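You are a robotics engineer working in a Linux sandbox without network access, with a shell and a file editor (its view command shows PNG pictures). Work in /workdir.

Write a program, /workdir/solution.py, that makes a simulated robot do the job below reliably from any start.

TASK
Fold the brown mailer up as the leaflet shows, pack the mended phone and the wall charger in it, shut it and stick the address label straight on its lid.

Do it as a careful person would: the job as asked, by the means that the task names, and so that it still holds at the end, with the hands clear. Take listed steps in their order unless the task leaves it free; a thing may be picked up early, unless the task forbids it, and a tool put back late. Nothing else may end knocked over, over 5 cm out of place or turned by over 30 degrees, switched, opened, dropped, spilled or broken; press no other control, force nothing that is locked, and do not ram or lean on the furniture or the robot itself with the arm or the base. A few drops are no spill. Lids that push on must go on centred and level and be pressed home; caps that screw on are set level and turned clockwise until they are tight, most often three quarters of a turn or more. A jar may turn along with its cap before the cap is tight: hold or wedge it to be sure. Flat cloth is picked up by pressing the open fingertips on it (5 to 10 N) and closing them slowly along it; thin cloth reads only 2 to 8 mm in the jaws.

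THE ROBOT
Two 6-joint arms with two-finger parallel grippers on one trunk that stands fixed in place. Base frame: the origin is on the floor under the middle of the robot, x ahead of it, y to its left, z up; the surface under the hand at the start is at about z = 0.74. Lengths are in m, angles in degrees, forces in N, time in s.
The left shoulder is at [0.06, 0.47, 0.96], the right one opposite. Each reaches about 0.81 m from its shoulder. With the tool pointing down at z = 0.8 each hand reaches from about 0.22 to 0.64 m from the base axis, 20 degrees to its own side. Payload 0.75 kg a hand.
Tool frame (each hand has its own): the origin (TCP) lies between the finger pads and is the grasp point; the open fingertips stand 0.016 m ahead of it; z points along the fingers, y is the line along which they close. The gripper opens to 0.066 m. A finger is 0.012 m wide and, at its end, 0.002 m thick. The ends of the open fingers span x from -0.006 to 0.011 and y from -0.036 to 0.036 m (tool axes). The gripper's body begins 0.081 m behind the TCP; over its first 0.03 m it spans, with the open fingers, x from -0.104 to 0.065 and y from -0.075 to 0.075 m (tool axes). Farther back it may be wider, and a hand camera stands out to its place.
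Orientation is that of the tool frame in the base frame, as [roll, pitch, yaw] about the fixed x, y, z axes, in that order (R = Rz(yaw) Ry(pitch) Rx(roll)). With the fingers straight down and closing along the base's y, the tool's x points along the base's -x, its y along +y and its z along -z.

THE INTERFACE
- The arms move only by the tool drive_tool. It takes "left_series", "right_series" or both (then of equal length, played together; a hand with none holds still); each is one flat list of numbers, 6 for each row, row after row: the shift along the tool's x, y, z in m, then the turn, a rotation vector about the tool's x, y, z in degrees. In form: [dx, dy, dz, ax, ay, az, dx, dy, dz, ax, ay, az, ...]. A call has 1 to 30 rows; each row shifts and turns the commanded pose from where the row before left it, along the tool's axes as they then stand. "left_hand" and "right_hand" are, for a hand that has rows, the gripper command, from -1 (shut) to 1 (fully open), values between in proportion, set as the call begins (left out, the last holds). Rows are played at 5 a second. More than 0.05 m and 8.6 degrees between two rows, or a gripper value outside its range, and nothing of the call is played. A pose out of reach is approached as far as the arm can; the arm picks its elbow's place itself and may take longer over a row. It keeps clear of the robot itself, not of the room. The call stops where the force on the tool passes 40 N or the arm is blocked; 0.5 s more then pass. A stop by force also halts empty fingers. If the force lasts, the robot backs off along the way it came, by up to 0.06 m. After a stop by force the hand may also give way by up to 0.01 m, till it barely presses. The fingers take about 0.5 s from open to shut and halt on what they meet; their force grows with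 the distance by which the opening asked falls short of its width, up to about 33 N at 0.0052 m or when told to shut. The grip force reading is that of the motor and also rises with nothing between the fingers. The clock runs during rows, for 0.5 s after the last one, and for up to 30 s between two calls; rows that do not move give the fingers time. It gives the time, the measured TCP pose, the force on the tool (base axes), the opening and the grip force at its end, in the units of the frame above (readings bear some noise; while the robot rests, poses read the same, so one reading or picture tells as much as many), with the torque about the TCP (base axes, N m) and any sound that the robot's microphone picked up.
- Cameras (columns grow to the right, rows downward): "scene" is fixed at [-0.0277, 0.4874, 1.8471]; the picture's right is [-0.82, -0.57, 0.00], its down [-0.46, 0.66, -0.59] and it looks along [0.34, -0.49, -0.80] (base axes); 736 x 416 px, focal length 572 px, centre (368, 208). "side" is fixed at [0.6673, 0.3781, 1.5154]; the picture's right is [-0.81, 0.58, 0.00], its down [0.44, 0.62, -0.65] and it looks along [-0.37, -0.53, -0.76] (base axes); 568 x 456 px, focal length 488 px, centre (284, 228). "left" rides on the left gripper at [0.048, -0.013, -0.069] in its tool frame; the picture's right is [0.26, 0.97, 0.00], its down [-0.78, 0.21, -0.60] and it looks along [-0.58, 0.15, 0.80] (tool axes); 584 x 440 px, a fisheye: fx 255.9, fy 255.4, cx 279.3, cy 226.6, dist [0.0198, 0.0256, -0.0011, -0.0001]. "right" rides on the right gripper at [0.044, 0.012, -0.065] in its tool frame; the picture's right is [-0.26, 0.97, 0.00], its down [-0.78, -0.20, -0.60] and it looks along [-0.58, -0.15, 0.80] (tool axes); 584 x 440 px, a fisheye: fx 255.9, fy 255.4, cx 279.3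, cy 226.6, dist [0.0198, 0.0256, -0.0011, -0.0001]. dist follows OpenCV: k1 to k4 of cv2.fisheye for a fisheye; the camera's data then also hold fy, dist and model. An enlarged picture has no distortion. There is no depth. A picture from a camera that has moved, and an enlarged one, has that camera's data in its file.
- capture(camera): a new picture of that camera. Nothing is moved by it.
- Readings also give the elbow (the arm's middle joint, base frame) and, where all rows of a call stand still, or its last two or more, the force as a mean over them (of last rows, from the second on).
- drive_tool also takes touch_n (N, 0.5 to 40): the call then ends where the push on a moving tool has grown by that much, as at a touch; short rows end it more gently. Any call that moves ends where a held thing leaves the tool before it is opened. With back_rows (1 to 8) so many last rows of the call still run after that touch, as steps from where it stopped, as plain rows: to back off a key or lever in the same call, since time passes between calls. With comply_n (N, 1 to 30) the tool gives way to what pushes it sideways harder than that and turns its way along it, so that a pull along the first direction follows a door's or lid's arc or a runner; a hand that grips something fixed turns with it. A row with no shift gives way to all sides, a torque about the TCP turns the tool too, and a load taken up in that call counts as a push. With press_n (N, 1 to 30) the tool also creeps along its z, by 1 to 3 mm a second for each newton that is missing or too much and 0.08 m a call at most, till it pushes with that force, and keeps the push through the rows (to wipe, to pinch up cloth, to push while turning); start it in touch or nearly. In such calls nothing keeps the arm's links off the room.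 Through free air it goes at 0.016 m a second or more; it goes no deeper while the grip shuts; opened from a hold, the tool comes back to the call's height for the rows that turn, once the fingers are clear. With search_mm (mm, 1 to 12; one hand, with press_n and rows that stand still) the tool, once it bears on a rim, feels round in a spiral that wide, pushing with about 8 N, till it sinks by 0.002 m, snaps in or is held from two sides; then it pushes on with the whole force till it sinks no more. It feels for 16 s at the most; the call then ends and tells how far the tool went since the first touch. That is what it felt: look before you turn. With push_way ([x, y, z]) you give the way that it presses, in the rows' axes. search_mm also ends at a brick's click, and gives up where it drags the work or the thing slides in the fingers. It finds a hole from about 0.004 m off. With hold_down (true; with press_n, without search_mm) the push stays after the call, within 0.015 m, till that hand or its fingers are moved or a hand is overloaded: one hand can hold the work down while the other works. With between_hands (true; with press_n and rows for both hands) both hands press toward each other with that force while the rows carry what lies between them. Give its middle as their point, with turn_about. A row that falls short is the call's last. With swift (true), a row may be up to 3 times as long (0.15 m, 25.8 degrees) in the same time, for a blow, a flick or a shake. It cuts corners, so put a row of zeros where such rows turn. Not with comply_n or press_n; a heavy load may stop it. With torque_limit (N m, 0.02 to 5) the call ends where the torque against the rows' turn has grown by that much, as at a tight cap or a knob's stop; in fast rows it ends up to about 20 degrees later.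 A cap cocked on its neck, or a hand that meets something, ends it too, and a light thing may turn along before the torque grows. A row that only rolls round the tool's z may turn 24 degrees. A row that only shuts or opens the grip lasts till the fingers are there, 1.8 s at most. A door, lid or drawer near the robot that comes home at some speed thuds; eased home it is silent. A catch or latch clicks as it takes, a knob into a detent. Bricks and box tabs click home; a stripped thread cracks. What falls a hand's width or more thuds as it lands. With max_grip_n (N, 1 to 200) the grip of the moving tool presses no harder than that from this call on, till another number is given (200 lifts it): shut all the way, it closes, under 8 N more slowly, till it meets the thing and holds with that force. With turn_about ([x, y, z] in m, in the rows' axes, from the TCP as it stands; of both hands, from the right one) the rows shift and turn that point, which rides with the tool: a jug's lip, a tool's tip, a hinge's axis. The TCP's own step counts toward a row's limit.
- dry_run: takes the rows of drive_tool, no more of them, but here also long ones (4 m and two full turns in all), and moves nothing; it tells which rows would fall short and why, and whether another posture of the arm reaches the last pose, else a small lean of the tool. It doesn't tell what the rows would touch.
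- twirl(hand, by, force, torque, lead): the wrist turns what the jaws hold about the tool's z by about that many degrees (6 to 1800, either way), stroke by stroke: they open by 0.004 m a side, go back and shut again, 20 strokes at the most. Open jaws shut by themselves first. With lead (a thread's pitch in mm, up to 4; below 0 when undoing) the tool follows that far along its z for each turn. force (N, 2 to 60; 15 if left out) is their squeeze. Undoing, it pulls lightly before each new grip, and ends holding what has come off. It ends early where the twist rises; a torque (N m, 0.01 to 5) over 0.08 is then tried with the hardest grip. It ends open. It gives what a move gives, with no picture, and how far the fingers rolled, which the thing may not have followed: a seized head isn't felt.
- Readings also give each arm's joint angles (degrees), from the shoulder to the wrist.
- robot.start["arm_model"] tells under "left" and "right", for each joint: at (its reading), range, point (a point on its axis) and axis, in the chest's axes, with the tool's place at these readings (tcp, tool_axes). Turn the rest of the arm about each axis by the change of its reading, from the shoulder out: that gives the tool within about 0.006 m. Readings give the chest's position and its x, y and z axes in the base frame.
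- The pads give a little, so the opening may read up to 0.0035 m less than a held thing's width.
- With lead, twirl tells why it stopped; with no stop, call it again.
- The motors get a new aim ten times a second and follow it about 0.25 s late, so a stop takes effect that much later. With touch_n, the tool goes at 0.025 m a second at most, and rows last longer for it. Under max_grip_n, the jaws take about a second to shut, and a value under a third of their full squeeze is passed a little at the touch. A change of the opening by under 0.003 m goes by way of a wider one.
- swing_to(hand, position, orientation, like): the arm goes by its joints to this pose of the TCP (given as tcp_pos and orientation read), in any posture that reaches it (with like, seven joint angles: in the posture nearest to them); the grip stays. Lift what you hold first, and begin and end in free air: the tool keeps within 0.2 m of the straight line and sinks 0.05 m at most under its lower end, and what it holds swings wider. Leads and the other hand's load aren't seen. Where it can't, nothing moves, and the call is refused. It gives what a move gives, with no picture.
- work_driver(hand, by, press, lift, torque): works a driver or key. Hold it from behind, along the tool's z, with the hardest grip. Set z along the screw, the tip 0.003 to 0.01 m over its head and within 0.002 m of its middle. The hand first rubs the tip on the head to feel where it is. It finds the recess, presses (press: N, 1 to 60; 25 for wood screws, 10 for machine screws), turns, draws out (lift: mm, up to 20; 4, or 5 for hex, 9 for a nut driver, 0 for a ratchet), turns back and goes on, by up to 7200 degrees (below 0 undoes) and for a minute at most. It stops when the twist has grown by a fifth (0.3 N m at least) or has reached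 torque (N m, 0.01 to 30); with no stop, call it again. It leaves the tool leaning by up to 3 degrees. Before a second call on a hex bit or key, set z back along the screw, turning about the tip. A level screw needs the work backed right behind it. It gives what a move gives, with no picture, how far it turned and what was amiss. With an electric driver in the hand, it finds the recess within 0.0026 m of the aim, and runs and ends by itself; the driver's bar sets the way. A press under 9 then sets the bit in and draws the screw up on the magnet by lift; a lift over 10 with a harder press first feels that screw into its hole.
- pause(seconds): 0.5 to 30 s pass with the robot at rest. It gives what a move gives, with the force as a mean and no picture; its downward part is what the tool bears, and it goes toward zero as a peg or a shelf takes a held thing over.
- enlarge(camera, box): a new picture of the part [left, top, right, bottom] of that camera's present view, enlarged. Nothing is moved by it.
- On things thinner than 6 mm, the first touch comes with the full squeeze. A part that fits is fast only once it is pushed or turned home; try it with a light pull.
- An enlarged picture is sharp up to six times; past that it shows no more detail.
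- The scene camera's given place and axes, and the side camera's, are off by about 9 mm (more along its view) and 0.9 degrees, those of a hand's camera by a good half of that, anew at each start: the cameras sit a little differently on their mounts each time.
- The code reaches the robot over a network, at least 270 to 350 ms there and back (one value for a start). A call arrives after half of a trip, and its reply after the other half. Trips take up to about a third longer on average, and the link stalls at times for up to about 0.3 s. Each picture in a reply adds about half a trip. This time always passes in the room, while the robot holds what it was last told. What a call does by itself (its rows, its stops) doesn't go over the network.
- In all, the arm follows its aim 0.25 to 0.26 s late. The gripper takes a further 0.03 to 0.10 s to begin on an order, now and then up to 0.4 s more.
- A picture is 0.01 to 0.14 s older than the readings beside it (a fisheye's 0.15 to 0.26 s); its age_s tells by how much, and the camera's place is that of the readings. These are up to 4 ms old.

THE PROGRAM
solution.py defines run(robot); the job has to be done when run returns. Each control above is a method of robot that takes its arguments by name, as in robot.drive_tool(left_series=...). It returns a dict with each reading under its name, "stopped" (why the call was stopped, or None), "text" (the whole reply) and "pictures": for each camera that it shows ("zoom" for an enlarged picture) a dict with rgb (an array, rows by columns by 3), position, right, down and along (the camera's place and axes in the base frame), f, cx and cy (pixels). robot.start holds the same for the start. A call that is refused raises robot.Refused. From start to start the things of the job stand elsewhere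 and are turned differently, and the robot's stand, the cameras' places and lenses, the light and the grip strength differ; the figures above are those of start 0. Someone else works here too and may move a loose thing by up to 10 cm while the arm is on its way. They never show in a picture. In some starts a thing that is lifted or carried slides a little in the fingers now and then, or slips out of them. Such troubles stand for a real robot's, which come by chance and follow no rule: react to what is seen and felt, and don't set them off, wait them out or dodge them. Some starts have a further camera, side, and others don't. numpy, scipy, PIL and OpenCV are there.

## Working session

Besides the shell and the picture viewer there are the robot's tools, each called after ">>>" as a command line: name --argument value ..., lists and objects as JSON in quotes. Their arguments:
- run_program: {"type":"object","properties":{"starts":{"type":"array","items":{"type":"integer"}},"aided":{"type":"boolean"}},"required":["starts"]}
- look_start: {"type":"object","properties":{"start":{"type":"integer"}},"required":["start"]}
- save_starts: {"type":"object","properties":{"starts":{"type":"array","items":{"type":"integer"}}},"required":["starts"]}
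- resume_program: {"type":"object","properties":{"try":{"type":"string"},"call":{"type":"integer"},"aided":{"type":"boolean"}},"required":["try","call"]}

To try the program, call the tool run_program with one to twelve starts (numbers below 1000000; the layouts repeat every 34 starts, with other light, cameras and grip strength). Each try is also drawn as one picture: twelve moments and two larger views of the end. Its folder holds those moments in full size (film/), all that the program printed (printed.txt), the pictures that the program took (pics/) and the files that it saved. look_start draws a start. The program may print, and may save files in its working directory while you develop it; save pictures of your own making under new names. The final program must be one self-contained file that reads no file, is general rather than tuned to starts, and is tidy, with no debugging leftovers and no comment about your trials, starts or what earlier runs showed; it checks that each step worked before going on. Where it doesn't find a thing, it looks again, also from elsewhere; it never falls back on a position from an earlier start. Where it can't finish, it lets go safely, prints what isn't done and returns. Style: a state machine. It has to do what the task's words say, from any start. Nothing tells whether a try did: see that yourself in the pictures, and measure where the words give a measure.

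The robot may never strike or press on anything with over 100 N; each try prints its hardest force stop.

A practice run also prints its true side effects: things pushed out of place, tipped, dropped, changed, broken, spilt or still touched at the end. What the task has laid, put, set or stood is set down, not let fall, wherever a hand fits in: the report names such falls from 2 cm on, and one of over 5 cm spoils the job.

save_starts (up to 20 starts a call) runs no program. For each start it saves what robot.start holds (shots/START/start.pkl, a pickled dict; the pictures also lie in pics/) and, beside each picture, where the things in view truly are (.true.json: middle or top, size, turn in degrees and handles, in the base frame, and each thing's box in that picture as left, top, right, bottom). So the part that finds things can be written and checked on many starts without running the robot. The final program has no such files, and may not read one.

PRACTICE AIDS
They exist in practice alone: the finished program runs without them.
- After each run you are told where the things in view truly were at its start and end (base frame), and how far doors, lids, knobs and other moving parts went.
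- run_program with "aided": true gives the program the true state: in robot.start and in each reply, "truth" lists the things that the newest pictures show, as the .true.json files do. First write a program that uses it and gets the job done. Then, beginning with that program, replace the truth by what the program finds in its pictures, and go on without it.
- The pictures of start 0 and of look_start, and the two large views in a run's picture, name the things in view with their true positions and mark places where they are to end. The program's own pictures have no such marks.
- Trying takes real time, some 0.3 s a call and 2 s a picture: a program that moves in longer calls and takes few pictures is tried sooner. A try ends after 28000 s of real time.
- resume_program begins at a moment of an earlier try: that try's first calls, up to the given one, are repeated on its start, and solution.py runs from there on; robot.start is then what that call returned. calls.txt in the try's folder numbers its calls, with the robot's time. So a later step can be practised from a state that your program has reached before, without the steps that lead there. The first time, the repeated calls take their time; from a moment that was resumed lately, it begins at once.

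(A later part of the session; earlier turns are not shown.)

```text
truly, parts that move: brown mailer right back ear turns from 90 (shut) to 0 (open) degrees: 0 at the start, -46.6 to 163.3 on the way, 89.4 at the end; brown mailer right wall top turns from 90 (shut) to 0 (open) degrees: -0 at the start, -0.2 to 98.2 on the way, 87.1 at the end; brown mailer right inner wall turns from 90 (shut) to 0 (open) degrees: -0 at the start, -0 to 109.4 on the way, 92.2 at the end; brown mailer right outer wall turns from 90 (shut) to 0 (open) degrees: -0 at the start, -2.4 to 90.5 on the way, 89.5 at the end; brown mailer right lid wing turns from 90 (shut) to 0 (open) degrees: 0 at the start, 0 to 172 on the way, 89.5 at the end; brown mailer left back ear turns from 90 (shut) to 0 (open) degrees: 0 at the start, -46.6 to 169.9 on the way, 89.4 at the end; brown mailer left outer wall turns from 90 (shut) to 0 (open) degrees: -0 at the start, -0.8 to 90.5 on the way, 89.5 at the end; brown mailer back wall turns from 90 (shut) to 0 (open) degrees: -0 at the start, -0 to 153.9 on the way, 86.9 at the end

start 17: the program ran to its end; ended at 1424 s after 951 calls; force stops 0; side effects: none; picture: runs/089_start17/film.png
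truly, at the start (base frame, m): brown mailer middle [0.359, 0.051, 0.741], turned -109.0 degrees; mended phone middle [0.436, -0.238, 0.748], turned 45.0 degrees; brown mailer inside top [0.363, 0.05, 0.743], turned -109.0 degrees; wall charger middle [0.543, -0.18, 0.749], turned -61.0 degrees; address label middle [0.506, 0.243, 0.815], turned -67.0 degrees; brown mailer right inner wall middle [0.299, -0.122, 0.741], turned to -0.0 degrees (shut 90.0, open 0.0); brown mailer right wall top middle [0.31, -0.092, 0.741], turned to -0.0 degrees (shut 90.0, open 0.0); brown mailer right outer wall middle [0.321, -0.061, 0.741], turned to -0.0 degrees (shut 90.0, open 0.0); brown mailer right back ear middle [0.399, -0.077, 0.741], turned to 0.0 degrees (shut 90.0, open 0.0); brown mailer right front ear middle [0.249, -0.025, 0.741], turned to -0.0 degrees (shut 90.0, open 0.0); brown mailer right lid wing middle [0.479, -0.095, 0.741], turned to 0.0 degrees (shut 90.0, open 0.0); brown mailer left front ear middle [0.319, 0.178, 0.741], turned to -0.0 degrees (shut 90.0, open 0.0); brown mailer left outer wall middle [0.397, 0.162, 0.741], turned to -0.0 degrees (shut 90.0, open 0.0); brown mailer front wall middle [0.283, 0.077, 0.741], turned to 0.0 degrees (shut 90.0, open 0.0); brown mailer left wall top middle [0.408, 0.193, 0.741], turned to -0.0 degrees (shut 90.0, open 0.0); brown mailer back wall middle [0.436, 0.024, 0.741], turned to -0.0 degrees (shut 90.0, open 0.0)
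truly, at the end (base frame, m): brown mailer middle [0.406, -0.029, 0.741], turned -88.0 degrees; brown mailer inside top [0.41, -0.029, 0.743], turned -88.0 degrees; wall charger middle [0.406, -0.024, 0.768], turned 92.0 degrees; address label middle [0.407, -0.044, 0.8], turned -87.0 degrees; brown mailer right wall top middle [0.41, -0.114, 0.801], turned to 85.6 degrees (shut 90.0, open 0.0); brown mailer left wall top middle [0.403, 0.056, 0.801], turned to 86.4 degrees (shut 90.0, open 0.0); brown mailer right outer wall middle [0.41, -0.117, 0.771], turned to 89.5 degrees (shut 90.0, open 0.0); brown mailer right front ear middle [0.38, -0.115, 0.77], turned to 89.4 degrees (shut 90.0, open 0.0); brown mailer left outer wall middle [0.402, 0.059, 0.771], turned to 89.5 degrees (shut 90.0, open 0.0); brown mailer right lid wing middle [0.413, -0.106, 0.777], turned to 89.0 degrees (shut 90.0, open 0.0); brown mailer right inner wall middle [0.409, -0.11, 0.772], turned to 93.7 degrees (shut 90.0, open 0.0); brown mailer left front ear middle [0.373, 0.055, 0.77], turned to 89.4 degrees (shut 90.0, open 0.0); brown mailer left lid wing middle [0.406, 0.048, 0.777], turned to 89.0 degrees (shut 90.0, open 0.0); brown mailer left inner wall middle [0.403, 0.052, 0.772], turned to 92.9 degrees (shut 90.0, open 0.0); brown mailer right back ear middle [0.439, -0.113, 0.77], turned to 89.4 degrees (shut 90.0, open 0.0); brown mailer left back ear middle [0.432, 0.057, 0.77], turned to 89.4 degrees (shut 90.0, open 0.0)
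truly, parts that move: brown mailer right inner wall turns from 90 (shut) to 0 (open) degrees: -0 at the start, -0 to 109.8 on the way, 93.7 at the end; brown mailer right wall top turns from 90 (shut) to 0 (open) degrees: -0 at the start, -0 to 98.3 on the way, 85.6 at the end; brown mailer right outer wall turns from 90 (shut) to 0 (open) degrees: -0 at the start, -0.1 to 90.5 on the way, 89.5 at the end; brown mailer right back ear turns from 90 (shut) to 0 (open) degrees: 0 at the start, -47.2 to 163.6 on the way, 89.4 at the end; brown mailer right front ear turns from 90 (shut) to 0 (open) degrees: -0 at the start, -34.3 to 148.7 on the way, 89.4 at the end; brown mailer right lid wing turns from 90 (shut) to 0 (open) degrees: 0 at the start, 0 to 168.6 on the way, 89 at the end; brown mailer left front ear turns from 90 (shut) to 0 (open) degrees: -0 at the start, -34.3 to 150.9 on the way, 89.4 at the end; brown mailer left outer wall turns from 90 (shut) to 0 (open) degrees: -0 at the start, -2.1 to 90.4 on the way, 89.5 at the end

start 18: the program ran to its end; ended at 1409 s after 977 calls; force stops 0; side effects: none; picture: runs/089_start18/film.png
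truly, at the start (base frame, m): brown mailer middle [0.375, -0.084, 0.741], turned -73.0 degrees; mended phone middle [0.535, -0.222, 0.748], turned 179.0 degrees; brown mailer inside top [0.379, -0.083, 0.743], turned -73.0 degrees; wall charger middle [0.575, -0.31, 0.749], turned 132.0 degrees; address label middle [0.474, 0.218, 0.815], turned -101.0 degrees; brown mailer right front ear middle [0.329, -0.21, 0.741], turned to -0.0 degrees (shut 90.0, open 0.0); brown mailer left inner wall middle [0.322, 0.091, 0.741], turned to -0.0 degrees (shut 90.0, open 0.0); brown mailer right outer wall middle [0.408, -0.197, 0.741], turned to -0.0 degrees (shut 90.0, open 0.0); brown mailer left wall top middle [0.331, 0.06, 0.741], turned to -0.0 degrees (shut 90.0, open 0.0); brown mailer right wall top middle [0.418, -0.229, 0.741], turned to -0.0 degrees (shut 90.0, open 0.0); brown mailer left outer wall middle [0.341, 0.029, 0.741], turned to -0.0 degrees (shut 90.0, open 0.0); brown mailer left front ear middle [0.268, -0.004, 0.741], turned to -0.0 degrees (shut 90.0, open 0.0); brown mailer right inner wall middle [0.427, -0.259, 0.741], turned to -0.0 degrees (shut 90.0, open 0.0); brown mailer front wall middle [0.297, -0.107, 0.741], turned to 0.0 degrees (shut 90.0, open 0.0); brown mailer right back ear middle [0.482, -0.164, 0.741], turned to 0.0 degrees (shut 90.0, open 0.0); brown mailer left back ear middle [0.42, 0.042, 0.741], turned to 0.0 degrees (shut 90.0, open 0.0)
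truly, at the end (base frame, m): brown mailer middle [0.385, -0.061, 0.741], turned -90.0 degrees; mended phone middle [0.386, -0.059, 0.751], turned -90.0 degrees; brown mailer inside top [0.389, -0.06, 0.743], turned -90.0 degrees; wall charger middle [0.388, -0.055, 0.768], turned 91.0 degrees; address label middle [0.384, -0.077, 0.799], turned -90.0 degrees; brown mailer right wall top middle [0.386, -0.146, 0.801], turned to 88.9 degrees (shut 90.0, open 0.0); brown mailer left wall top middle [0.384, 0.025, 0.801], turned to 88.4 degrees (shut 90.0, open 0.0); brown mailer right outer wall middle [0.386, -0.149, 0.771], turned to 89.5 degrees (shut 90.0, open 0.0); brown mailer right front ear middle [0.357, -0.146, 0.77], turned to 89.4 degrees (shut 90.0, open 0.0); brown mailer right inner wall middle [0.386, -0.142, 0.772], turned to 90.4 degrees (shut 90.0, open 0.0); brown mailer right lid wing middle [0.394, -0.137, 0.777], turned to 91.2 degrees (shut 90.0, open 0.0); brown mailer left outer wall middle [0.384, 0.028, 0.771], turned to 89.5 degrees (shut 90.0, open 0.0); label feeder middle [0.52, 0.209, 0.777], turned -101.0 degrees; brown mailer right back ear middle [0.417, -0.145, 0.772], turned to 89.4 degrees (shut 90.0, open 0.0); brown mailer left lid wing middle [0.392, 0.017, 0.777], turned to 89.0 degrees (shut 90.0, open 0.0); brown mailer left front ear middle [0.355, 0.024, 0.77], turned to 89.4 degrees (shut 90.0, open 0.0)
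truly, parts that move: brown mailer right front ear turns from 90 (shut) to 0 (open) degrees: -0 at the start, -28.1 to 151.7 on the way, 89.4 at the end; brown mailer left inner wall turns from 90 (shut) to 0 (open) degrees: -0 at the start, -0 to 109.7 on the way, 90.8 at the end; brown mailer right outer wall turns from 90 (shut) to 0 (open) degrees: -0 at the start, -1.5 to 90.4 on the way, 89.5 at the end; brown mailer left wall top turns from 90 (shut) to 0 (open) degrees: -0 at the start, -1.1 to 98.8 on the way, 88.4 at the end; brown mailer right wall top turns from 90 (shut) to 0 (open) degrees: -0 at the start, -0.2 to 99.1 on the way, 88.9 at the end; brown mailer left outer wall turns from 90 (shut) to 0 (open) degrees: -0 at the start, -0.7 to 90.4 on the way, 89.5 at the end; brown mailer left front ear turns from 90 (shut) to 0 (open) degrees: -0 at the start, -28.1 to 152 on the way, 89.4 at the end; brown mailer right inner wall turns from 90 (shut) to 0 (open) degrees: -0 at the start, -0 to 110.2 on the way, 90.4 at the end

start 19: the program ran to its end; ended at 1549 s after 1126 calls; force stops 0; side effects: none; picture: runs/089_start19/film.png
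truly, at the start (base frame, m): brown mailer middle [0.249, -0.016, 0.741], turned -67.0 degrees; mended phone middle [0.404, -0.241, 0.748], turned -69.0 degrees; brown mailer inside top [0.253, -0.015, 0.743], turned -67.0 degrees; wall charger middle [0.524, -0.295, 0.749], turned -96.0 degrees; address label middle [0.448, 0.251, 0.815], turned -98.0 degrees; brown mailer left lid wing middle [0.357, 0.138, 0.741], turned to 0.0 degrees (shut 90.0, open 0.0); brown mailer lid middle [0.396, 0.048, 0.741], turned to -0.0 degrees (shut 90.0, open 0.0); brown mailer left back ear middle [0.279, 0.114, 0.741], turned to 0.0 degrees (shut 90.0, open 0.0); brown mailer back wall middle [0.323, 0.016, 0.741], turned to -0.0 degrees (shut 90.0, open 0.0); brown mailer tuck flap middle [0.465, 0.078, 0.742], turned to -0.0 degrees (shut 90.0, open 0.0); brown mailer left outer wall middle [0.202, 0.092, 0.741], turned to 0.0 degrees (shut 90.0, open 0.0); brown mailer left wall top middle [0.189, 0.122, 0.741], turned to -0.0 degrees (shut 90.0, open 0.0); brown mailer right lid wing middle [0.435, -0.043, 0.741], turned to 0.0 degrees (shut 90.0, open 0.0); brown mailer right inner wall middle [0.322, -0.184, 0.741], turned to -0.0 degrees (shut 90.0, open 0.0); brown mailer right back ear middle [0.365, -0.083, 0.741], turned to 0.0 degrees (shut 90.0, open 0.0); brown mailer left inner wall middle [0.176, 0.151, 0.741], turned to -0.0 degrees (shut 90.0, open 0.0)
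truly, at the end (base frame, m): brown mailer middle [0.4, -0.036, 0.741], turned -92.0 degrees; mended phone middle [0.403, -0.038, 0.751], turned -91.0 degrees; brown mailer inside top [0.404, -0.036, 0.743], turned -92.0 degrees; wall charger middle [0.401, -0.049, 0.768], turned -91.0 degrees; address label middle [0.398, -0.051, 0.799], turned -92.0 degrees; brown mailer right wall top middle [0.398, -0.122, 0.801], turned to 88.4 degrees (shut 90.0, open 0.0); brown mailer left wall top middle [0.403, 0.049, 0.801], turned to 90.0 degrees (shut 90.0, open 0.0); label feeder middle [0.494, 0.245, 0.777], turned -98.0 degrees; brown mailer right outer wall middle [0.398, -0.125, 0.771], turned to 89.5 degrees (shut 90.0, open 0.0); brown mailer right front ear middle [0.368, -0.121, 0.77], turned to 89.4 degrees (shut 90.0, open 0.0); brown mailer right inner wall middle [0.398, -0.118, 0.772], turned to 90.9 degrees (shut 90.0, open 0.0); brown mailer right lid wing middle [0.405, -0.113, 0.777], turned to 90.6 degrees (shut 90.0, open 0.0); brown mailer left outer wall middle [0.403, 0.052, 0.771], turned to 89.5 degrees (shut 90.0, open 0.0); brown mailer left front ear middle [0.374, 0.05, 0.77], turned to 89.4 degrees (shut 90.0, open 0.0); brown mailer right back ear middle [0.429, -0.122, 0.771], turned to 89.4 degrees (shut 90.0, open 0.0); brown mailer left inner wall middle [0.403, 0.045, 0.772], turned to 89.4 degrees (shut 90.0, open 0.0)
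truly, parts that move: brown mailer left lid wing turns from 90 (shut) to 0 (open) degrees: 0 at the start, 0 to 169.1 on the way, 89 at the end; brown mailer lid turns from 90 (shut) to 0 (open) degrees: -0 at the start, -50.5 to 97.5 on the way, 97.2 at the end; brown mailer left back ear turns from 90 (shut) to 0 (open) degrees: 0 at the start, -49.7 to 172 on the way, 89.4 at the end; brown mailer back wall turns from 90 (shut) to 0 (open) degrees: -0 at the start, -0 to 154.5 on the way, 85.4 at the end; brown mailer tuck flap turns from 90 (shut) to 0 (open) degrees: -0 at the start, -0.1 to 100.2 on the way, 81.6 at the end; brown mailer left outer wall turns from 90 (shut) to 0 (open) degrees: 0 at the start, -1.1 to 90.5 on the way, 89.5 at the end; brown mailer left wall top turns from 90 (shut) to 0 (open) degrees: -0 at the start, -1 to 99.5 on the way, 90 at the end; brown mailer right lid wing turns from 90 (shut) to 0 (open) degrees: 0 at the start, 0 to 172 on the way, 90.6 at the end

start 20: the program ran to its end; ended at 1348 s after 899 calls; force stops 0; side effects: none; picture: runs/089_start20/film.png
truly, at the start (base frame, m): brown mailer middle [0.328, -0.099, 0.741], turned -87.0 degrees; mended phone middle [0.372, -0.411, 0.748], turned -74.0 degrees; brown mailer inside top [0.332, -0.098, 0.743], turned -87.0 degrees; wall charger middle [0.603, -0.334, 0.749], turned -174.0 degrees; address label middle [0.509, 0.166, 0.815], turned -91.0 degrees; brown mailer right inner wall middle [0.337, -0.281, 0.741], turned to -0.0 degrees (shut 90.0, open 0.0); brown mailer right wall top middle [0.335, -0.249, 0.741], turned to -0.0 degrees (shut 90.0, open 0.0); brown mailer right outer wall middle [0.334, -0.216, 0.741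], turned to -0.0 degrees (shut 90.0, open 0.0); brown mailer right back ear middle [0.413, -0.202, 0.741], turned to 0.0 degrees (shut 90.0, open 0.0); brown mailer right front ear middle [0.254, -0.209, 0.741], turned to -0.0 degrees (shut 90.0, open 0.0); brown mailer left outer wall middle [0.323, 0.019, 0.741], turned to -0.0 degrees (shut 90.0, open 0.0); brown mailer right lid wing middle [0.493, -0.19, 0.741], turned to 0.0 degrees (shut 90.0, open 0.0); brown mailer left wall top middle [0.322, 0.052, 0.741], turned to -0.0 degrees (shut 90.0, open 0.0); brown mailer left front ear middle [0.244, 0.005, 0.741], turned to -0.0 degrees (shut 90.0, open 0.0); brown mailer left inner wall middle [0.32, 0.084, 0.741], turned to -0.0 degrees (shut 90.0, open 0.0); brown mailer left back ear middle [0.403, 0.012, 0.741], turned to 0.0 degrees (shut 90.0, open 0.0)
truly, at the end (base frame, m): brown mailer middle [0.387, -0.063, 0.741], turned -91.0 degrees; brown mailer inside top [0.391, -0.063, 0.743], turned -91.0 degrees; wall charger middle [0.388, -0.073, 0.768], turned -91.0 degrees; address label middle [0.386, -0.079, 0.8], turned -90.0 degrees; brown mailer right wall top middle [0.385, -0.148, 0.801], turned to 88.6 degrees (shut 90.0, open 0.0); brown mailer left wall top middle [0.388, 0.022, 0.801], turned to 89.8 degrees (shut 90.0, open 0.0); brown mailer right outer wall middle [0.385, -0.152, 0.771], turned to 89.5 degrees (shut 90.0, open 0.0); brown mailer left outer wall middle [0.388, 0.026, 0.771], turned to 89.5 degrees (shut 90.0, open 0.0); brown mailer right lid wing middle [0.389, -0.14, 0.777], turned to 91.2 degrees (shut 90.0, open 0.0); brown mailer right inner wall middle [0.385, -0.144, 0.772], turned to 90.7 degrees (shut 90.0,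 open 0.0); brown mailer right front ear middle [0.356, -0.148, 0.77], turned to 89.4 degrees (shut 90.0, open 0.0); brown mailer left lid wing middle [0.392, 0.014, 0.777], turned to 89.0 degrees (shut 90.0, open 0.0); brown mailer left front ear middle [0.359, 0.023, 0.77], turned to 89.4 degrees (shut 90.0, open 0.0); brown mailer right back ear middle [0.415, -0.149, 0.77], turned to 89.4 degrees (shut 90.0, open 0.0); brown mailer left inner wall middle [0.388, 0.018, 0.772], turned to 89.5 degrees (shut 90.0, open 0.0); brown mailer left back ear middle [0.418, 0.022, 0.77], turned to 89.4 degrees (shut 90.0, open 0.0)
truly, parts that move: brown mailer right inner wall turns from 90 (shut) to 0 (open) degrees: -0 at the start, -0 to 109.3 on the way, 90.7 at the end; brown mailer right wall top turns from 90 (shut) to 0 (open) degrees: -0 at the start, -0 to 99.2 on the way, 88.6 at the end; brown mailer right outer wall turns from 90 (shut) to 0 (open) degrees: -0 at the start, -2.2 to 90.4 on the way, 89.5 at the end; brown mailer right back ear turns from 90 (shut) to 0 (open) degrees: 0 at the start, -49.6 to 165 on the way, 89.4 at the end; brown mailer right front ear turns from 90 (shut) to 0 (open) degrees: -0 at the start, -27.9 to 151.1 on the way, 89.4 at the end; brown mailer left outer wall turns from 90 (shut) to 0 (open) degrees: -0 at the start, -1 to 90.4 on the way, 89.5 at the end; brown mailer right lid wing turns from 90 (shut) to 0 (open) degrees: 0 at the start, 0 to 172 on the way, 91.2 at the end; brown mailer left wall top turns from 90 (shut) to 0 (open) degrees: -0 at the start, -0.7 to 99.4 on the way, 89.8 at the end

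start 21: the program ran to its end; ended at 1509 s after 1003 calls; force stops 0; side effects: none; picture: runs/089_start21/film.png
truly, at the start (base frame, m): brown mailer middle [0.344, 0.116, 0.741], turned -75.0 degrees; mended phone middle [0.364, -0.207, 0.748], turned 154.0 degrees; brown mailer inside top [0.348, 0.117, 0.743], turned -75.0 degrees; wall charger middle [0.577, -0.181, 0.749], turned 173.0 degrees; address label middle [0.553, 0.33, 0.815], turned -118.0 degrees; brown mailer right inner wall middle [0.391, -0.061, 0.741], turned to -0.0 degrees (shut 90.0, open 0.0); brown mailer right wall top middle [0.383, -0.03, 0.741], turned to -0.0 degrees (shut 90.0, open 0.0); brown mailer left back ear middle [0.393, 0.24, 0.741], turned to 0.0 degrees (shut 90.0, open 0.0); brown mailer right front ear middle [0.295, -0.009, 0.741], turned to -0.0 degrees (shut 90.0, open 0.0); brown mailer back wall middle [0.423, 0.137, 0.741], turned to -0.0 degrees (shut 90.0, open 0.0); brown mailer right outer wall middle [0.375, 0.002, 0.741], turned to -0.0 degrees (shut 90.0, open 0.0); brown mailer left outer wall middle [0.314, 0.23, 0.741], turned to -0.0 degrees (shut 90.0, open 0.0); brown mailer left wall top middle [0.305, 0.262, 0.741], turned to -0.0 degrees (shut 90.0, open 0.0); brown mailer left lid wing middle [0.474, 0.252, 0.741], turned to 0.0 degrees (shut 90.0, open 0.0); brown mailer lid middle [0.499, 0.157, 0.741], turned to -0.0 degrees (shut 90.0, open 0.0); brown mailer left inner wall middle [0.297, 0.292, 0.741], turned to -0.0 degrees (shut 90.0, open 0.0)
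truly, at the end (base frame, m): brown mailer middle [0.398, -0.024, 0.741], turned -91.0 degrees; mended phone middle [0.4, -0.029, 0.751], turned 89.0 degrees; brown mailer inside top [0.402, -0.024, 0.743], turned -91.0 degrees; address label middle [0.396, -0.039, 0.8], turned -92.0 degrees; brown mailer right wall top middle [0.396, -0.109, 0.801], turned to 87.3 degrees (shut 90.0, open 0.0); brown mailer left wall top middle [0.399, 0.061, 0.801], turned to 88.8 degrees (shut 90.0, open 0.0); brown mailer right outer wall middle [0.396, -0.113, 0.771], turned to 89.5 degrees (shut 90.0, open 0.0); brown mailer right front ear middle [0.366, -0.109, 0.77], turned to 89.4 degrees (shut 90.0, open 0.0); brown mailer right inner wall middle [0.396, -0.106, 0.772], turned to 92.0 degrees (shut 90.0, open 0.0); brown mailer right lid wing middle [0.402, -0.101, 0.777], turned to 90.5 degrees (shut 90.0, open 0.0); brown mailer left outer wall middle [0.399, 0.064, 0.771], turned to 89.5 degrees (shut 90.0, open 0.0); brown mailer left front ear middle [0.37, 0.062, 0.77], turned to 89.4 degrees (shut 90.0, open 0.0); brown mailer right back ear middle [0.427, -0.11, 0.771], turned to 89.4 degrees (shut 90.0, open 0.0); brown mailer left inner wall middle [0.399, 0.057, 0.772], turned to 90.5 degrees (shut 90.0, open 0.0); brown mailer left lid wing middle [0.406, 0.053, 0.777], turned to 89.6 degrees (shut 90.0, open 0.0); brown mailer left back ear middle [0.43, 0.06, 0.771], turned to 89.4 degrees (shut 90.0, open 0.0)
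truly, parts that move: brown mailer right inner wall turns from 90 (shut) to 0 (open) degrees: -0 at the start, -0 to 111.3 on the way, 92 at the end; brown mailer right wall top turns from 90 (shut) to 0 (open) degrees: -0 at the start, -0 to 98.5 on the way, 87.3 at the end; brown mailer left back ear turns from 90 (shut) to 0 (open) degrees: 0 at the start, -65.9 to 172 on the way, 89.4 at the end; brown mailer right front ear turns from 90 (shut) to 0 (open) degrees: -0 at the start, -5.3 to 152 on the way, 89.4 at the end; brown mailer back wall turns from 90 (shut) to 0 (open) degrees: -0 at the start, -0 to 159.8 on the way, 85.9 at the end; brown mailer right outer wall turns from 90 (shut) to 0 (open) degrees: -0 at the start, -0 to 90.7 on the way, 89.5 at the end; brown mailer left outer wall turns from 90 (shut) to 0 (open) degrees: -0 at the start, -1.1 to 90.5 on the way, 89.5 at the end; brown mailer left wall top turns from 90 (shut) to 0 (open) degrees: -0 at the start, -1.2 to 99.1 on the way, 88.8 at the end

start 22: the program ran to its end; ended at 1615 s after 1144 calls; force stops 0; side effects: none; picture: runs/089_start22/film.png
truly, at the start (base frame, m): brown mailer middle [0.286, 0.028, 0.741], turned -82.0 degrees; mended phone middle [0.325, -0.262, 0.748], turned -119.0 degrees; brown mailer inside top [0.29, 0.029, 0.743], turned -82.0 degrees; wall charger middle [0.53, -0.127, 0.749], turned 90.0 degrees; address label middle [0.462, 0.247, 0.815], turned -94.0 degrees; brown mailer right inner wall middle [0.312, -0.153, 0.741], turned to -0.0 degrees (shut 90.0, open 0.0); brown mailer right wall top middle [0.307, -0.121, 0.741], turned to -0.0 degrees (shut 90.0, open 0.0); brown mailer left back ear middle [0.35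, 0.146, 0.741], turned to 0.0 degrees (shut 90.0, open 0.0); brown mailer right outer wall middle [0.303, -0.089, 0.741], turned to -0.0 degrees (shut 90.0, open 0.0); brown mailer left outer wall middle [0.27, 0.145, 0.741], turned to -0.0 degrees (shut 90.0, open 0.0); brown mailer back wall middle [0.366, 0.04, 0.741], turned to -0.0 degrees (shut 90.0, open 0.0); brown mailer left wall top middle [0.265, 0.178, 0.741], turned to -0.0 degrees (shut 90.0, open 0.0); brown mailer left lid wing middle [0.431, 0.148, 0.741], turned to 0.0 degrees (shut 90.0, open 0.0); brown mailer right back ear middle [0.38, -0.067, 0.741], turned to 0.0 degrees (shut 90.0, open 0.0); brown mailer right front ear middle [0.222, -0.089, 0.741], turned to -0.0 degrees (shut 90.0, open 0.0); brown mailer left inner wall middle [0.261, 0.209, 0.741], turned to -0.0 degrees (shut 90.0, open 0.0)
truly, at the end (base frame, m): brown mailer middle [0.392, -0.02, 0.741], turned -89.0 degrees; mended phone middle [0.392, -0.02, 0.751], turned 89.0 degrees; brown mailer inside top [0.396, -0.02, 0.743], turned -89.0 degrees; wall charger middle [0.392, -0.032, 0.768], turned -90.0 degrees; address label middle [0.392, -0.034, 0.799], turned -89.0 degrees; brown mailer right wall top middle [0.393, -0.105, 0.801], turned to 89.3 degrees (shut 90.0, open 0.0); brown mailer left wall top middle [0.39, 0.065, 0.801], turned to 89.4 degrees (shut 90.0, open 0.0); label feeder middle [0.509, 0.244, 0.777], turned -94.0 degrees; brown mailer right outer wall middle [0.393, -0.109, 0.771], turned to 89.5 degrees (shut 90.0, open 0.0); brown mailer right front ear middle [0.364, -0.106, 0.77], turned to 89.4 degrees (shut 90.0, open 0.0); brown mailer left outer wall middle [0.39, 0.068, 0.771], turned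 to 89.5 degrees (shut 90.0, open 0.0); brown mailer right inner wall middle [0.393, -0.101, 0.772], turned to 90.0 degrees (shut 90.0, open 0.0); brown mailer right lid wing middle [0.402, -0.097, 0.776], turned to 90.8 degrees (shut 90.0, open 0.0); brown mailer right back ear middle [0.426, -0.104, 0.772], turned to 89.4 degrees (shut 90.0, open 0.0); brown mailer left lid wing middle [0.399, 0.057, 0.776], turned to 89.3 degrees (shut 90.0, open 0.0); brown mailer left inner wall middle [0.39, 0.061, 0.772], turned to 89.9 degrees (shut 90.0, open 0.0)
truly, parts that move: brown mailer right inner wall turns from 90 (shut) to 0 (open) degrees: -0 at the start, -0 to 107.8 on the way, 90 at the end; brown mailer right wall top turns from 90 (shut) to 0 (open) degrees: -0 at the start, -0.8 to 98.4 on the way, 89.3 at the end; brown mailer left back ear turns from 90 (shut) to 0 (open) degrees: 0 at the start, -37.1 to 167.7 on the way, 89.4 at the end; brown mailer right outer wall turns from 90 (shut) to 0 (open) degrees: -0 at the start, -1.5 to 90.5 on the way, 89.5 at the end; brown mailer left outer wall turns from 90 (shut) to 0 (open) degrees: -0 at the start, -0 to 90.5 on the way, 89.5 at the end; brown mailer back wall turns from 90 (shut) to 0 (open) degrees: -0 at the start, -0 to 151 on the way, 83.7 at the end; brown mailer left wall top turns from 90 (shut) to 0 (open) degrees: -0 at the start, -0 to 98.9 on the way, 89.4 at the end; brown mailer left lid wing turns from 90 (shut) to 0 (open) degrees: 0 at the start, 0 to 172 on the way, 89.3 at the end

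start 23: the program ran to its end; ended at 1597 s after 1123 calls; force stops 6, the hardest at 51 N; side effects: none; picture: runs/089_start23/film.png
truly, at the start (base frame, m): brown mailer middle [0.349, -0.022, 0.741], turned -64.0 degrees; mended phone middle [0.435, -0.309, 0.748], turned 180.0 degrees; brown mailer inside top [0.352, -0.02, 0.743], turned -64.0 degrees; wall charger middle [0.546, -0.17, 0.749], turned -55.0 degrees; address label middle [0.523, 0.216, 0.815], turned -95.0 degrees; brown mailer right front ear middle [0.324, -0.153, 0.741], turned to -0.0 degrees (shut 90.0, open 0.0); brown mailer right outer wall middle [0.4, -0.128, 0.741], turned to -0.0 degrees (shut 90.0, open 0.0); brown mailer right wall top middle [0.414, -0.158, 0.741], turned to -0.0 degrees (shut 90.0, open 0.0); brown mailer front wall middle [0.276, -0.057, 0.741], turned to 0.0 degrees (shut 90.0, open 0.0); brown mailer right inner wall middle [0.428, -0.186, 0.741], turned to -0.0 degrees (shut 90.0, open 0.0); brown mailer left outer wall middle [0.298, 0.085, 0.741], turned to -0.0 degrees (shut 90.0, open 0.0); brown mailer left wall top middle [0.283, 0.114, 0.741], turned to -0.0 degrees (shut 90.0, open 0.0); brown mailer left front ear middle [0.231, 0.041, 0.741], turned to -0.0 degrees (shut 90.0, open 0.0); brown mailer left inner wall middle [0.27, 0.143, 0.741], turned to -0.0 degrees (shut 90.0, open 0.0); brown mailer right back ear middle [0.467, -0.084, 0.741], turned to 0.0 degrees (shut 90.0, open 0.0); brown mailer left back ear middle [0.374, 0.11, 0.741], turned to 0.0 degrees (shut 90.0, open 0.0)
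truly, at the end (base frame, m): brown mailer middle [0.372, -0.06, 0.741], turned -89.0 degrees; mended phone middle [0.378, -0.06, 0.751], turned 86.0 degrees; brown mailer inside top [0.376, -0.06, 0.743], turned -89.0 degrees; wall charger middle [0.379, -0.05, 0.768], turned 86.0 degrees; address label middle [0.523, 0.216, 0.815], turned -95.0 degrees; brown mailer right lid wing middle [0.415, -0.138, 0.852], turned to 86.6 degrees (shut 90.0, open 0.0); brown mailer left lid wing middle [0.413, 0.02, 0.852], turned to 84.4 degrees (shut 90.0, open 0.0); brown mailer left wall top middle [0.37, 0.074, 0.783], turned to 55.5 degrees (shut 90.0, open 0.0); brown mailer left inner wall middle [0.37, 0.047, 0.797], turned to 63.1 degrees (shut 90.0, open 0.0); brown mailer right wall top middle [0.373, -0.145, 0.801], turned to 86.3 degrees (shut 90.0, open 0.0); brown mailer left outer wall middle [0.37, 0.051, 0.76], turned to 39.5 degrees (shut 90.0, open 0.0); brown mailer right outer wall middle [0.373, -0.148, 0.771], turned to 89.5 degrees (shut 90.0, open 0.0); brown mailer right inner wall middle [0.373, -0.141, 0.772], turned to 93.0 degrees (shut 90.0, open 0.0); brown mailer left back ear middle [0.403, 0.028, 0.772], turned to 83.7 degrees (shut 90.0, open 0.0); brown mailer right back ear middle [0.406, -0.145, 0.772], turned to 89.4 degrees (shut 90.0, open 0.0); brown mailer right front ear middle [0.343, -0.145, 0.77], turned to 89.4 degrees (shut 90.0, open 0.0)
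truly, parts that move: brown mailer right front ear turns from 90 (shut) to 0 (open) degrees: -0 at the start, -40.1 to 155.1 on the way, 89.4 at the end; brown mailer right outer wall turns from 90 (shut) to 0 (open) degrees: -0 at the start, -1.5 to 90.4 on the way, 89.5 at the end; brown mailer right wall top turns from 90 (shut) to 0 (open) degrees: -0 at the start, -0.3 to 99.5 on the way, 86.3 at the end; brown mailer front wall turns from 90 (shut) to 0 (open) degrees: 0 at the start, 0 to 150.5 on the way, 88 at the end; brown mailer right inner wall turns from 90 (shut) to 0 (open) degrees: -0 at the start, -0 to 111 on the way, 93 at the end; brown mailer left outer wall turns from 90 (shut) to 0 (open) degrees: -0 at the start, -0.8 to 90.4 on the way, 39.5 at the end; brown mailer left wall top turns from 90 (shut) to 0 (open) degrees: -0 at the start, -1 to 98.6 on the way, 55.5 at the end; brown mailer left front ear turns from 90 (shut) to 0 (open) degrees: -0 at the start, -40.1 to 147.9 on the way, 82.5 at the end

start 26: the program ran to its end; ended at 2305 s after 1490 calls; force stops 1, the hardest at 40 N; side effects: none; picture: runs/089_start26/film.png
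truly, at the start (base frame, m): brown mailer middle [0.33, 0.104, 0.741], turned -72.0 degrees; mended phone middle [0.514, -0.165, 0.748], turned -127.0 degrees; brown mailer inside top [0.334, 0.106, 0.743], turned -72.0 degrees; wall charger middle [0.268, -0.194, 0.749], turned 112.0 degrees; address label middle [0.521, 0.394, 0.815], turned -109.0 degrees; brown mailer right inner wall middle [0.386, -0.07, 0.741], turned to -0.0 degrees (shut 90.0, open 0.0); brown mailer right wall top middle [0.376, -0.039, 0.741], turned to -0.0 degrees (shut 90.0, open 0.0); brown mailer left outer wall middle [0.294, 0.217, 0.741], turned to -0.0 degrees (shut 90.0, open 0.0); brown mailer right front ear middle [0.287, -0.022, 0.741], turned to -0.0 degrees (shut 90.0, open 0.0); brown mailer right outer wall middle [0.366, -0.008, 0.741], turned to -0.0 degrees (shut 90.0, open 0.0); brown mailer left front ear middle [0.221, 0.182, 0.741], turned to -0.0 degrees (shut 90.0, open 0.0); brown mailer left back ear middle [0.373, 0.231, 0.741], turned to 0.0 degrees (shut 90.0, open 0.0); brown mailer left wall top middle [0.284, 0.248, 0.741], turned to -0.0 degrees (shut 90.0, open 0.0); brown mailer front wall middle [0.253, 0.08, 0.741], turned to 0.0 degrees (shut 90.0, open 0.0); brown mailer back wall middle [0.407, 0.129, 0.741], turned to -0.0 degrees (shut 90.0, open 0.0); brown mailer left inner wall middle [0.274, 0.279, 0.741], turned to -0.0 degrees (shut 90.0, open 0.0)
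truly, at the end (base frame, m): brown mailer middle [0.277, -0.086, 0.741], turned -101.0 degrees; mended phone middle [0.281, -0.084, 0.751], turned 78.0 degrees; brown mailer inside top [0.281, -0.087, 0.743], turned -101.0 degrees; wall charger middle [0.281, -0.075, 0.768], turned 77.0 degrees; address label middle [0.521, 0.394, 0.815], turned -109.0 degrees; brown mailer right lid wing middle [0.326, -0.181, 0.852], turned to 71.2 degrees (shut 90.0, open 0.0); brown mailer left lid wing middle [0.357, -0.023, 0.853], turned to 87.3 degrees (shut 90.0, open 0.0); brown mailer left wall top middle [0.294, -0.002, 0.801], turned to 86.5 degrees (shut 90.0, open 0.0); brown mailer tuck flap middle [0.381, -0.107, 0.901], turned to 58.7 degrees (shut 90.0, open 0.0); brown mailer left back ear middle [0.321, -0.008, 0.769], turned to 89.5 degrees (shut 90.0, open 0.0); brown mailer left outer wall middle [0.294, 0.001, 0.771], turned to 89.5 degrees (shut 90.0, open 0.0); brown mailer left inner wall middle [0.293, -0.006, 0.772], turned to 92.8 degrees (shut 90.0, open 0.0); brown mailer right wall top middle [0.26, -0.17, 0.8], turned to 90.9 degrees (shut 90.0, open 0.0); brown mailer left front ear middle [0.266, 0.003, 0.769], turned to 89.5 degrees (shut 90.0, open 0.0); brown mailer lid middle [0.358, -0.102, 0.839], turned to -41.7 degrees (shut 90.0, open 0.0); brown mailer right back ear middle [0.288, -0.175, 0.769], turned to 89.5 degrees (shut 90.0, open 0.0)
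truly, parts that move: brown mailer right inner wall turns from 90 (shut) to 0 (open) degrees: -0 at the start, -0.1 to 111.7 on the way, 88.4 at the end; brown mailer right wall top turns from 90 (shut) to 0 (open) degrees: -0 at the start, -0 to 99.3 on the way, 90.9 at the end; brown mailer left outer wall turns from 90 (shut) to 0 (open) degrees: -0 at the start, -1.2 to 90.4 on the way, 89.5 at the end; brown mailer right front ear turns from 90 (shut) to 0 (open) degrees: -0 at the start, -20.2 to 153.2 on the way, 89.5 at the end; brown mailer right outer wall turns from 90 (shut) to 0 (open) degrees: -0 at the start, -0 to 90.4 on the way, 89.5 at the end; brown mailer left front ear turns from 90 (shut) to 0 (open) degrees: -0 at the start, -20.2 to 152.9 on the way, 89.5 at the end; brown mailer left back ear turns from 90 (shut) to 0 (open) degrees: 0 at the start, -49.4 to 172 on the way, 89.5 at the end; brown mailer left wall top turns from 90 (shut) to 0 (open) degrees: -0 at the start, -1.1 to 98.7 on the way, 86.5 at the end

start 27: the program ran to its end; ended at 1591 s after 1173 calls; force stops 0; side effects: none; picture: runs/089_start27/film.png
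truly, at the start (base frame, m): brown mailer middle [0.239, -0.124, 0.741], turned -74.0 degrees; mended phone middle [0.395, -0.434, 0.748], turned -163.0 degrees; brown mailer inside top [0.242, -0.123, 0.743], turned -74.0 degrees; wall charger middle [0.49, -0.226, 0.749], turned -155.0 degrees; address label middle [0.426, 0.151, 0.815], turned -60.0 degrees; brown mailer right inner wall middle [0.288, -0.3, 0.741], turned to -0.0 degrees (shut 90.0, open 0.0); brown mailer right wall top middle [0.279, -0.27, 0.741], turned to -0.0 degrees (shut 90.0, open 0.0); brown mailer left back ear middle [0.286, 0.001, 0.741], turned to 0.0 degrees (shut 90.0, open 0.0); brown mailer right outer wall middle [0.271, -0.238, 0.741], turned to -0.0 degrees (shut 90.0, open 0.0); brown mailer left lid wing middle [0.366, 0.014, 0.741], turned to 0.0 degrees (shut 90.0, open 0.0); brown mailer left outer wall middle [0.206, -0.011, 0.741], turned to -0.0 degrees (shut 90.0, open 0.0); brown mailer right back ear middle [0.344, -0.206, 0.741], turned to 0.0 degrees (shut 90.0, open 0.0); brown mailer left wall top middle [0.198, 0.021, 0.741], turned to -0.0 degrees (shut 90.0, open 0.0); brown mailer left inner wall middle [0.189, 0.052, 0.741], turned to -0.0 degrees (shut 90.0, open 0.0); brown mailer back wall middle [0.317, -0.102, 0.741], turned to -0.0 degrees (shut 90.0, open 0.0); brown mailer right front ear middle [0.191, -0.249, 0.741], turned to -0.0 degrees (shut 90.0, open 0.0)
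truly, at the end (base frame, m): brown mailer middle [0.366, -0.126, 0.741], turned -91.0 degrees; mended phone middle [0.37, -0.128, 0.751], turned 90.0 degrees; brown mailer inside top [0.37, -0.126, 0.743], turned -91.0 degrees; wall charger middle [0.371, -0.139, 0.768], turned -91.0 degrees; address label middle [0.365, -0.143, 0.8], turned -90.0 degrees; label feeder middle [0.466, 0.174, 0.777], turned -60.0 degrees; brown mailer right wall top middle [0.365, -0.212, 0.801], turned to 89.2 degrees (shut 90.0, open 0.0); brown mailer left wall top middle [0.367, -0.041, 0.801], turned to 90.1 degrees (shut 90.0, open 0.0); brown mailer right outer wall middle [0.365, -0.215, 0.771], turned to 89.5 degrees (shut 90.0, open 0.0); brown mailer right back ear middle [0.395, -0.212, 0.771], turned to 89.4 degrees (shut 90.0, open 0.0); brown mailer right lid wing middle [0.371, -0.203, 0.777], turned to 92.0 degrees (shut 90.0, open 0.0); brown mailer right inner wall middle [0.365, -0.208, 0.772], turned to 90.1 degrees (shut 90.0, open 0.0); brown mailer left outer wall middle [0.367, -0.038, 0.771], turned to 89.5 degrees (shut 90.0, open 0.0); brown mailer right front ear middle [0.335, -0.211, 0.77], turned to 89.4 degrees (shut 90.0, open 0.0); brown mailer left lid wing middle [0.373, -0.049, 0.777], turned to 89.0 degrees (shut 90.0, open 0.0); brown mailer left back ear middle [0.398, -0.042, 0.771], turned to 89.4 degrees (shut 90.0, open 0.0)
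truly, parts that move: brown mailer right inner wall turns from 90 (shut) to 0 (open) degrees: -0 at the start, -0.1 to 107.9 on the way, 90.1 at the end; brown mailer right wall top turns from 90 (shut) to 0 (open) degrees: -0 at the start, -0.1 to 99.2 on the way, 89.2 at the end; brown mailer left back ear turns from 90 (shut) to 0 (open) degrees: 0 at the start, -58.6 to 172 on the way, 89.4 at the end; brown mailer right outer wall turns from 90 (shut) to 0 (open) degrees: -0 at the start, -0 to 90.5 on the way, 89.5 at the end; brown mailer left lid wing turns from 90 (shut) to 0 (open) degrees: 0 at the start, 0 to 169.5 on the way, 89 at the end; brown mailer left outer wall turns from 90 (shut) to 0 (open) degrees: -0 at the start, -0.8 to 90.4 on the way, 89.5 at the end; brown mailer right back ear turns from 90 (shut) to 0 (open) degrees: 0 at the start, -58.6 to 164.4 on the way, 89.4 at the end; brown mailer left wall top turns from 90 (shut) to 0 (open) degrees: -0 at the start, -1.1 to 99.7 on the way, 90.1 at the end
```

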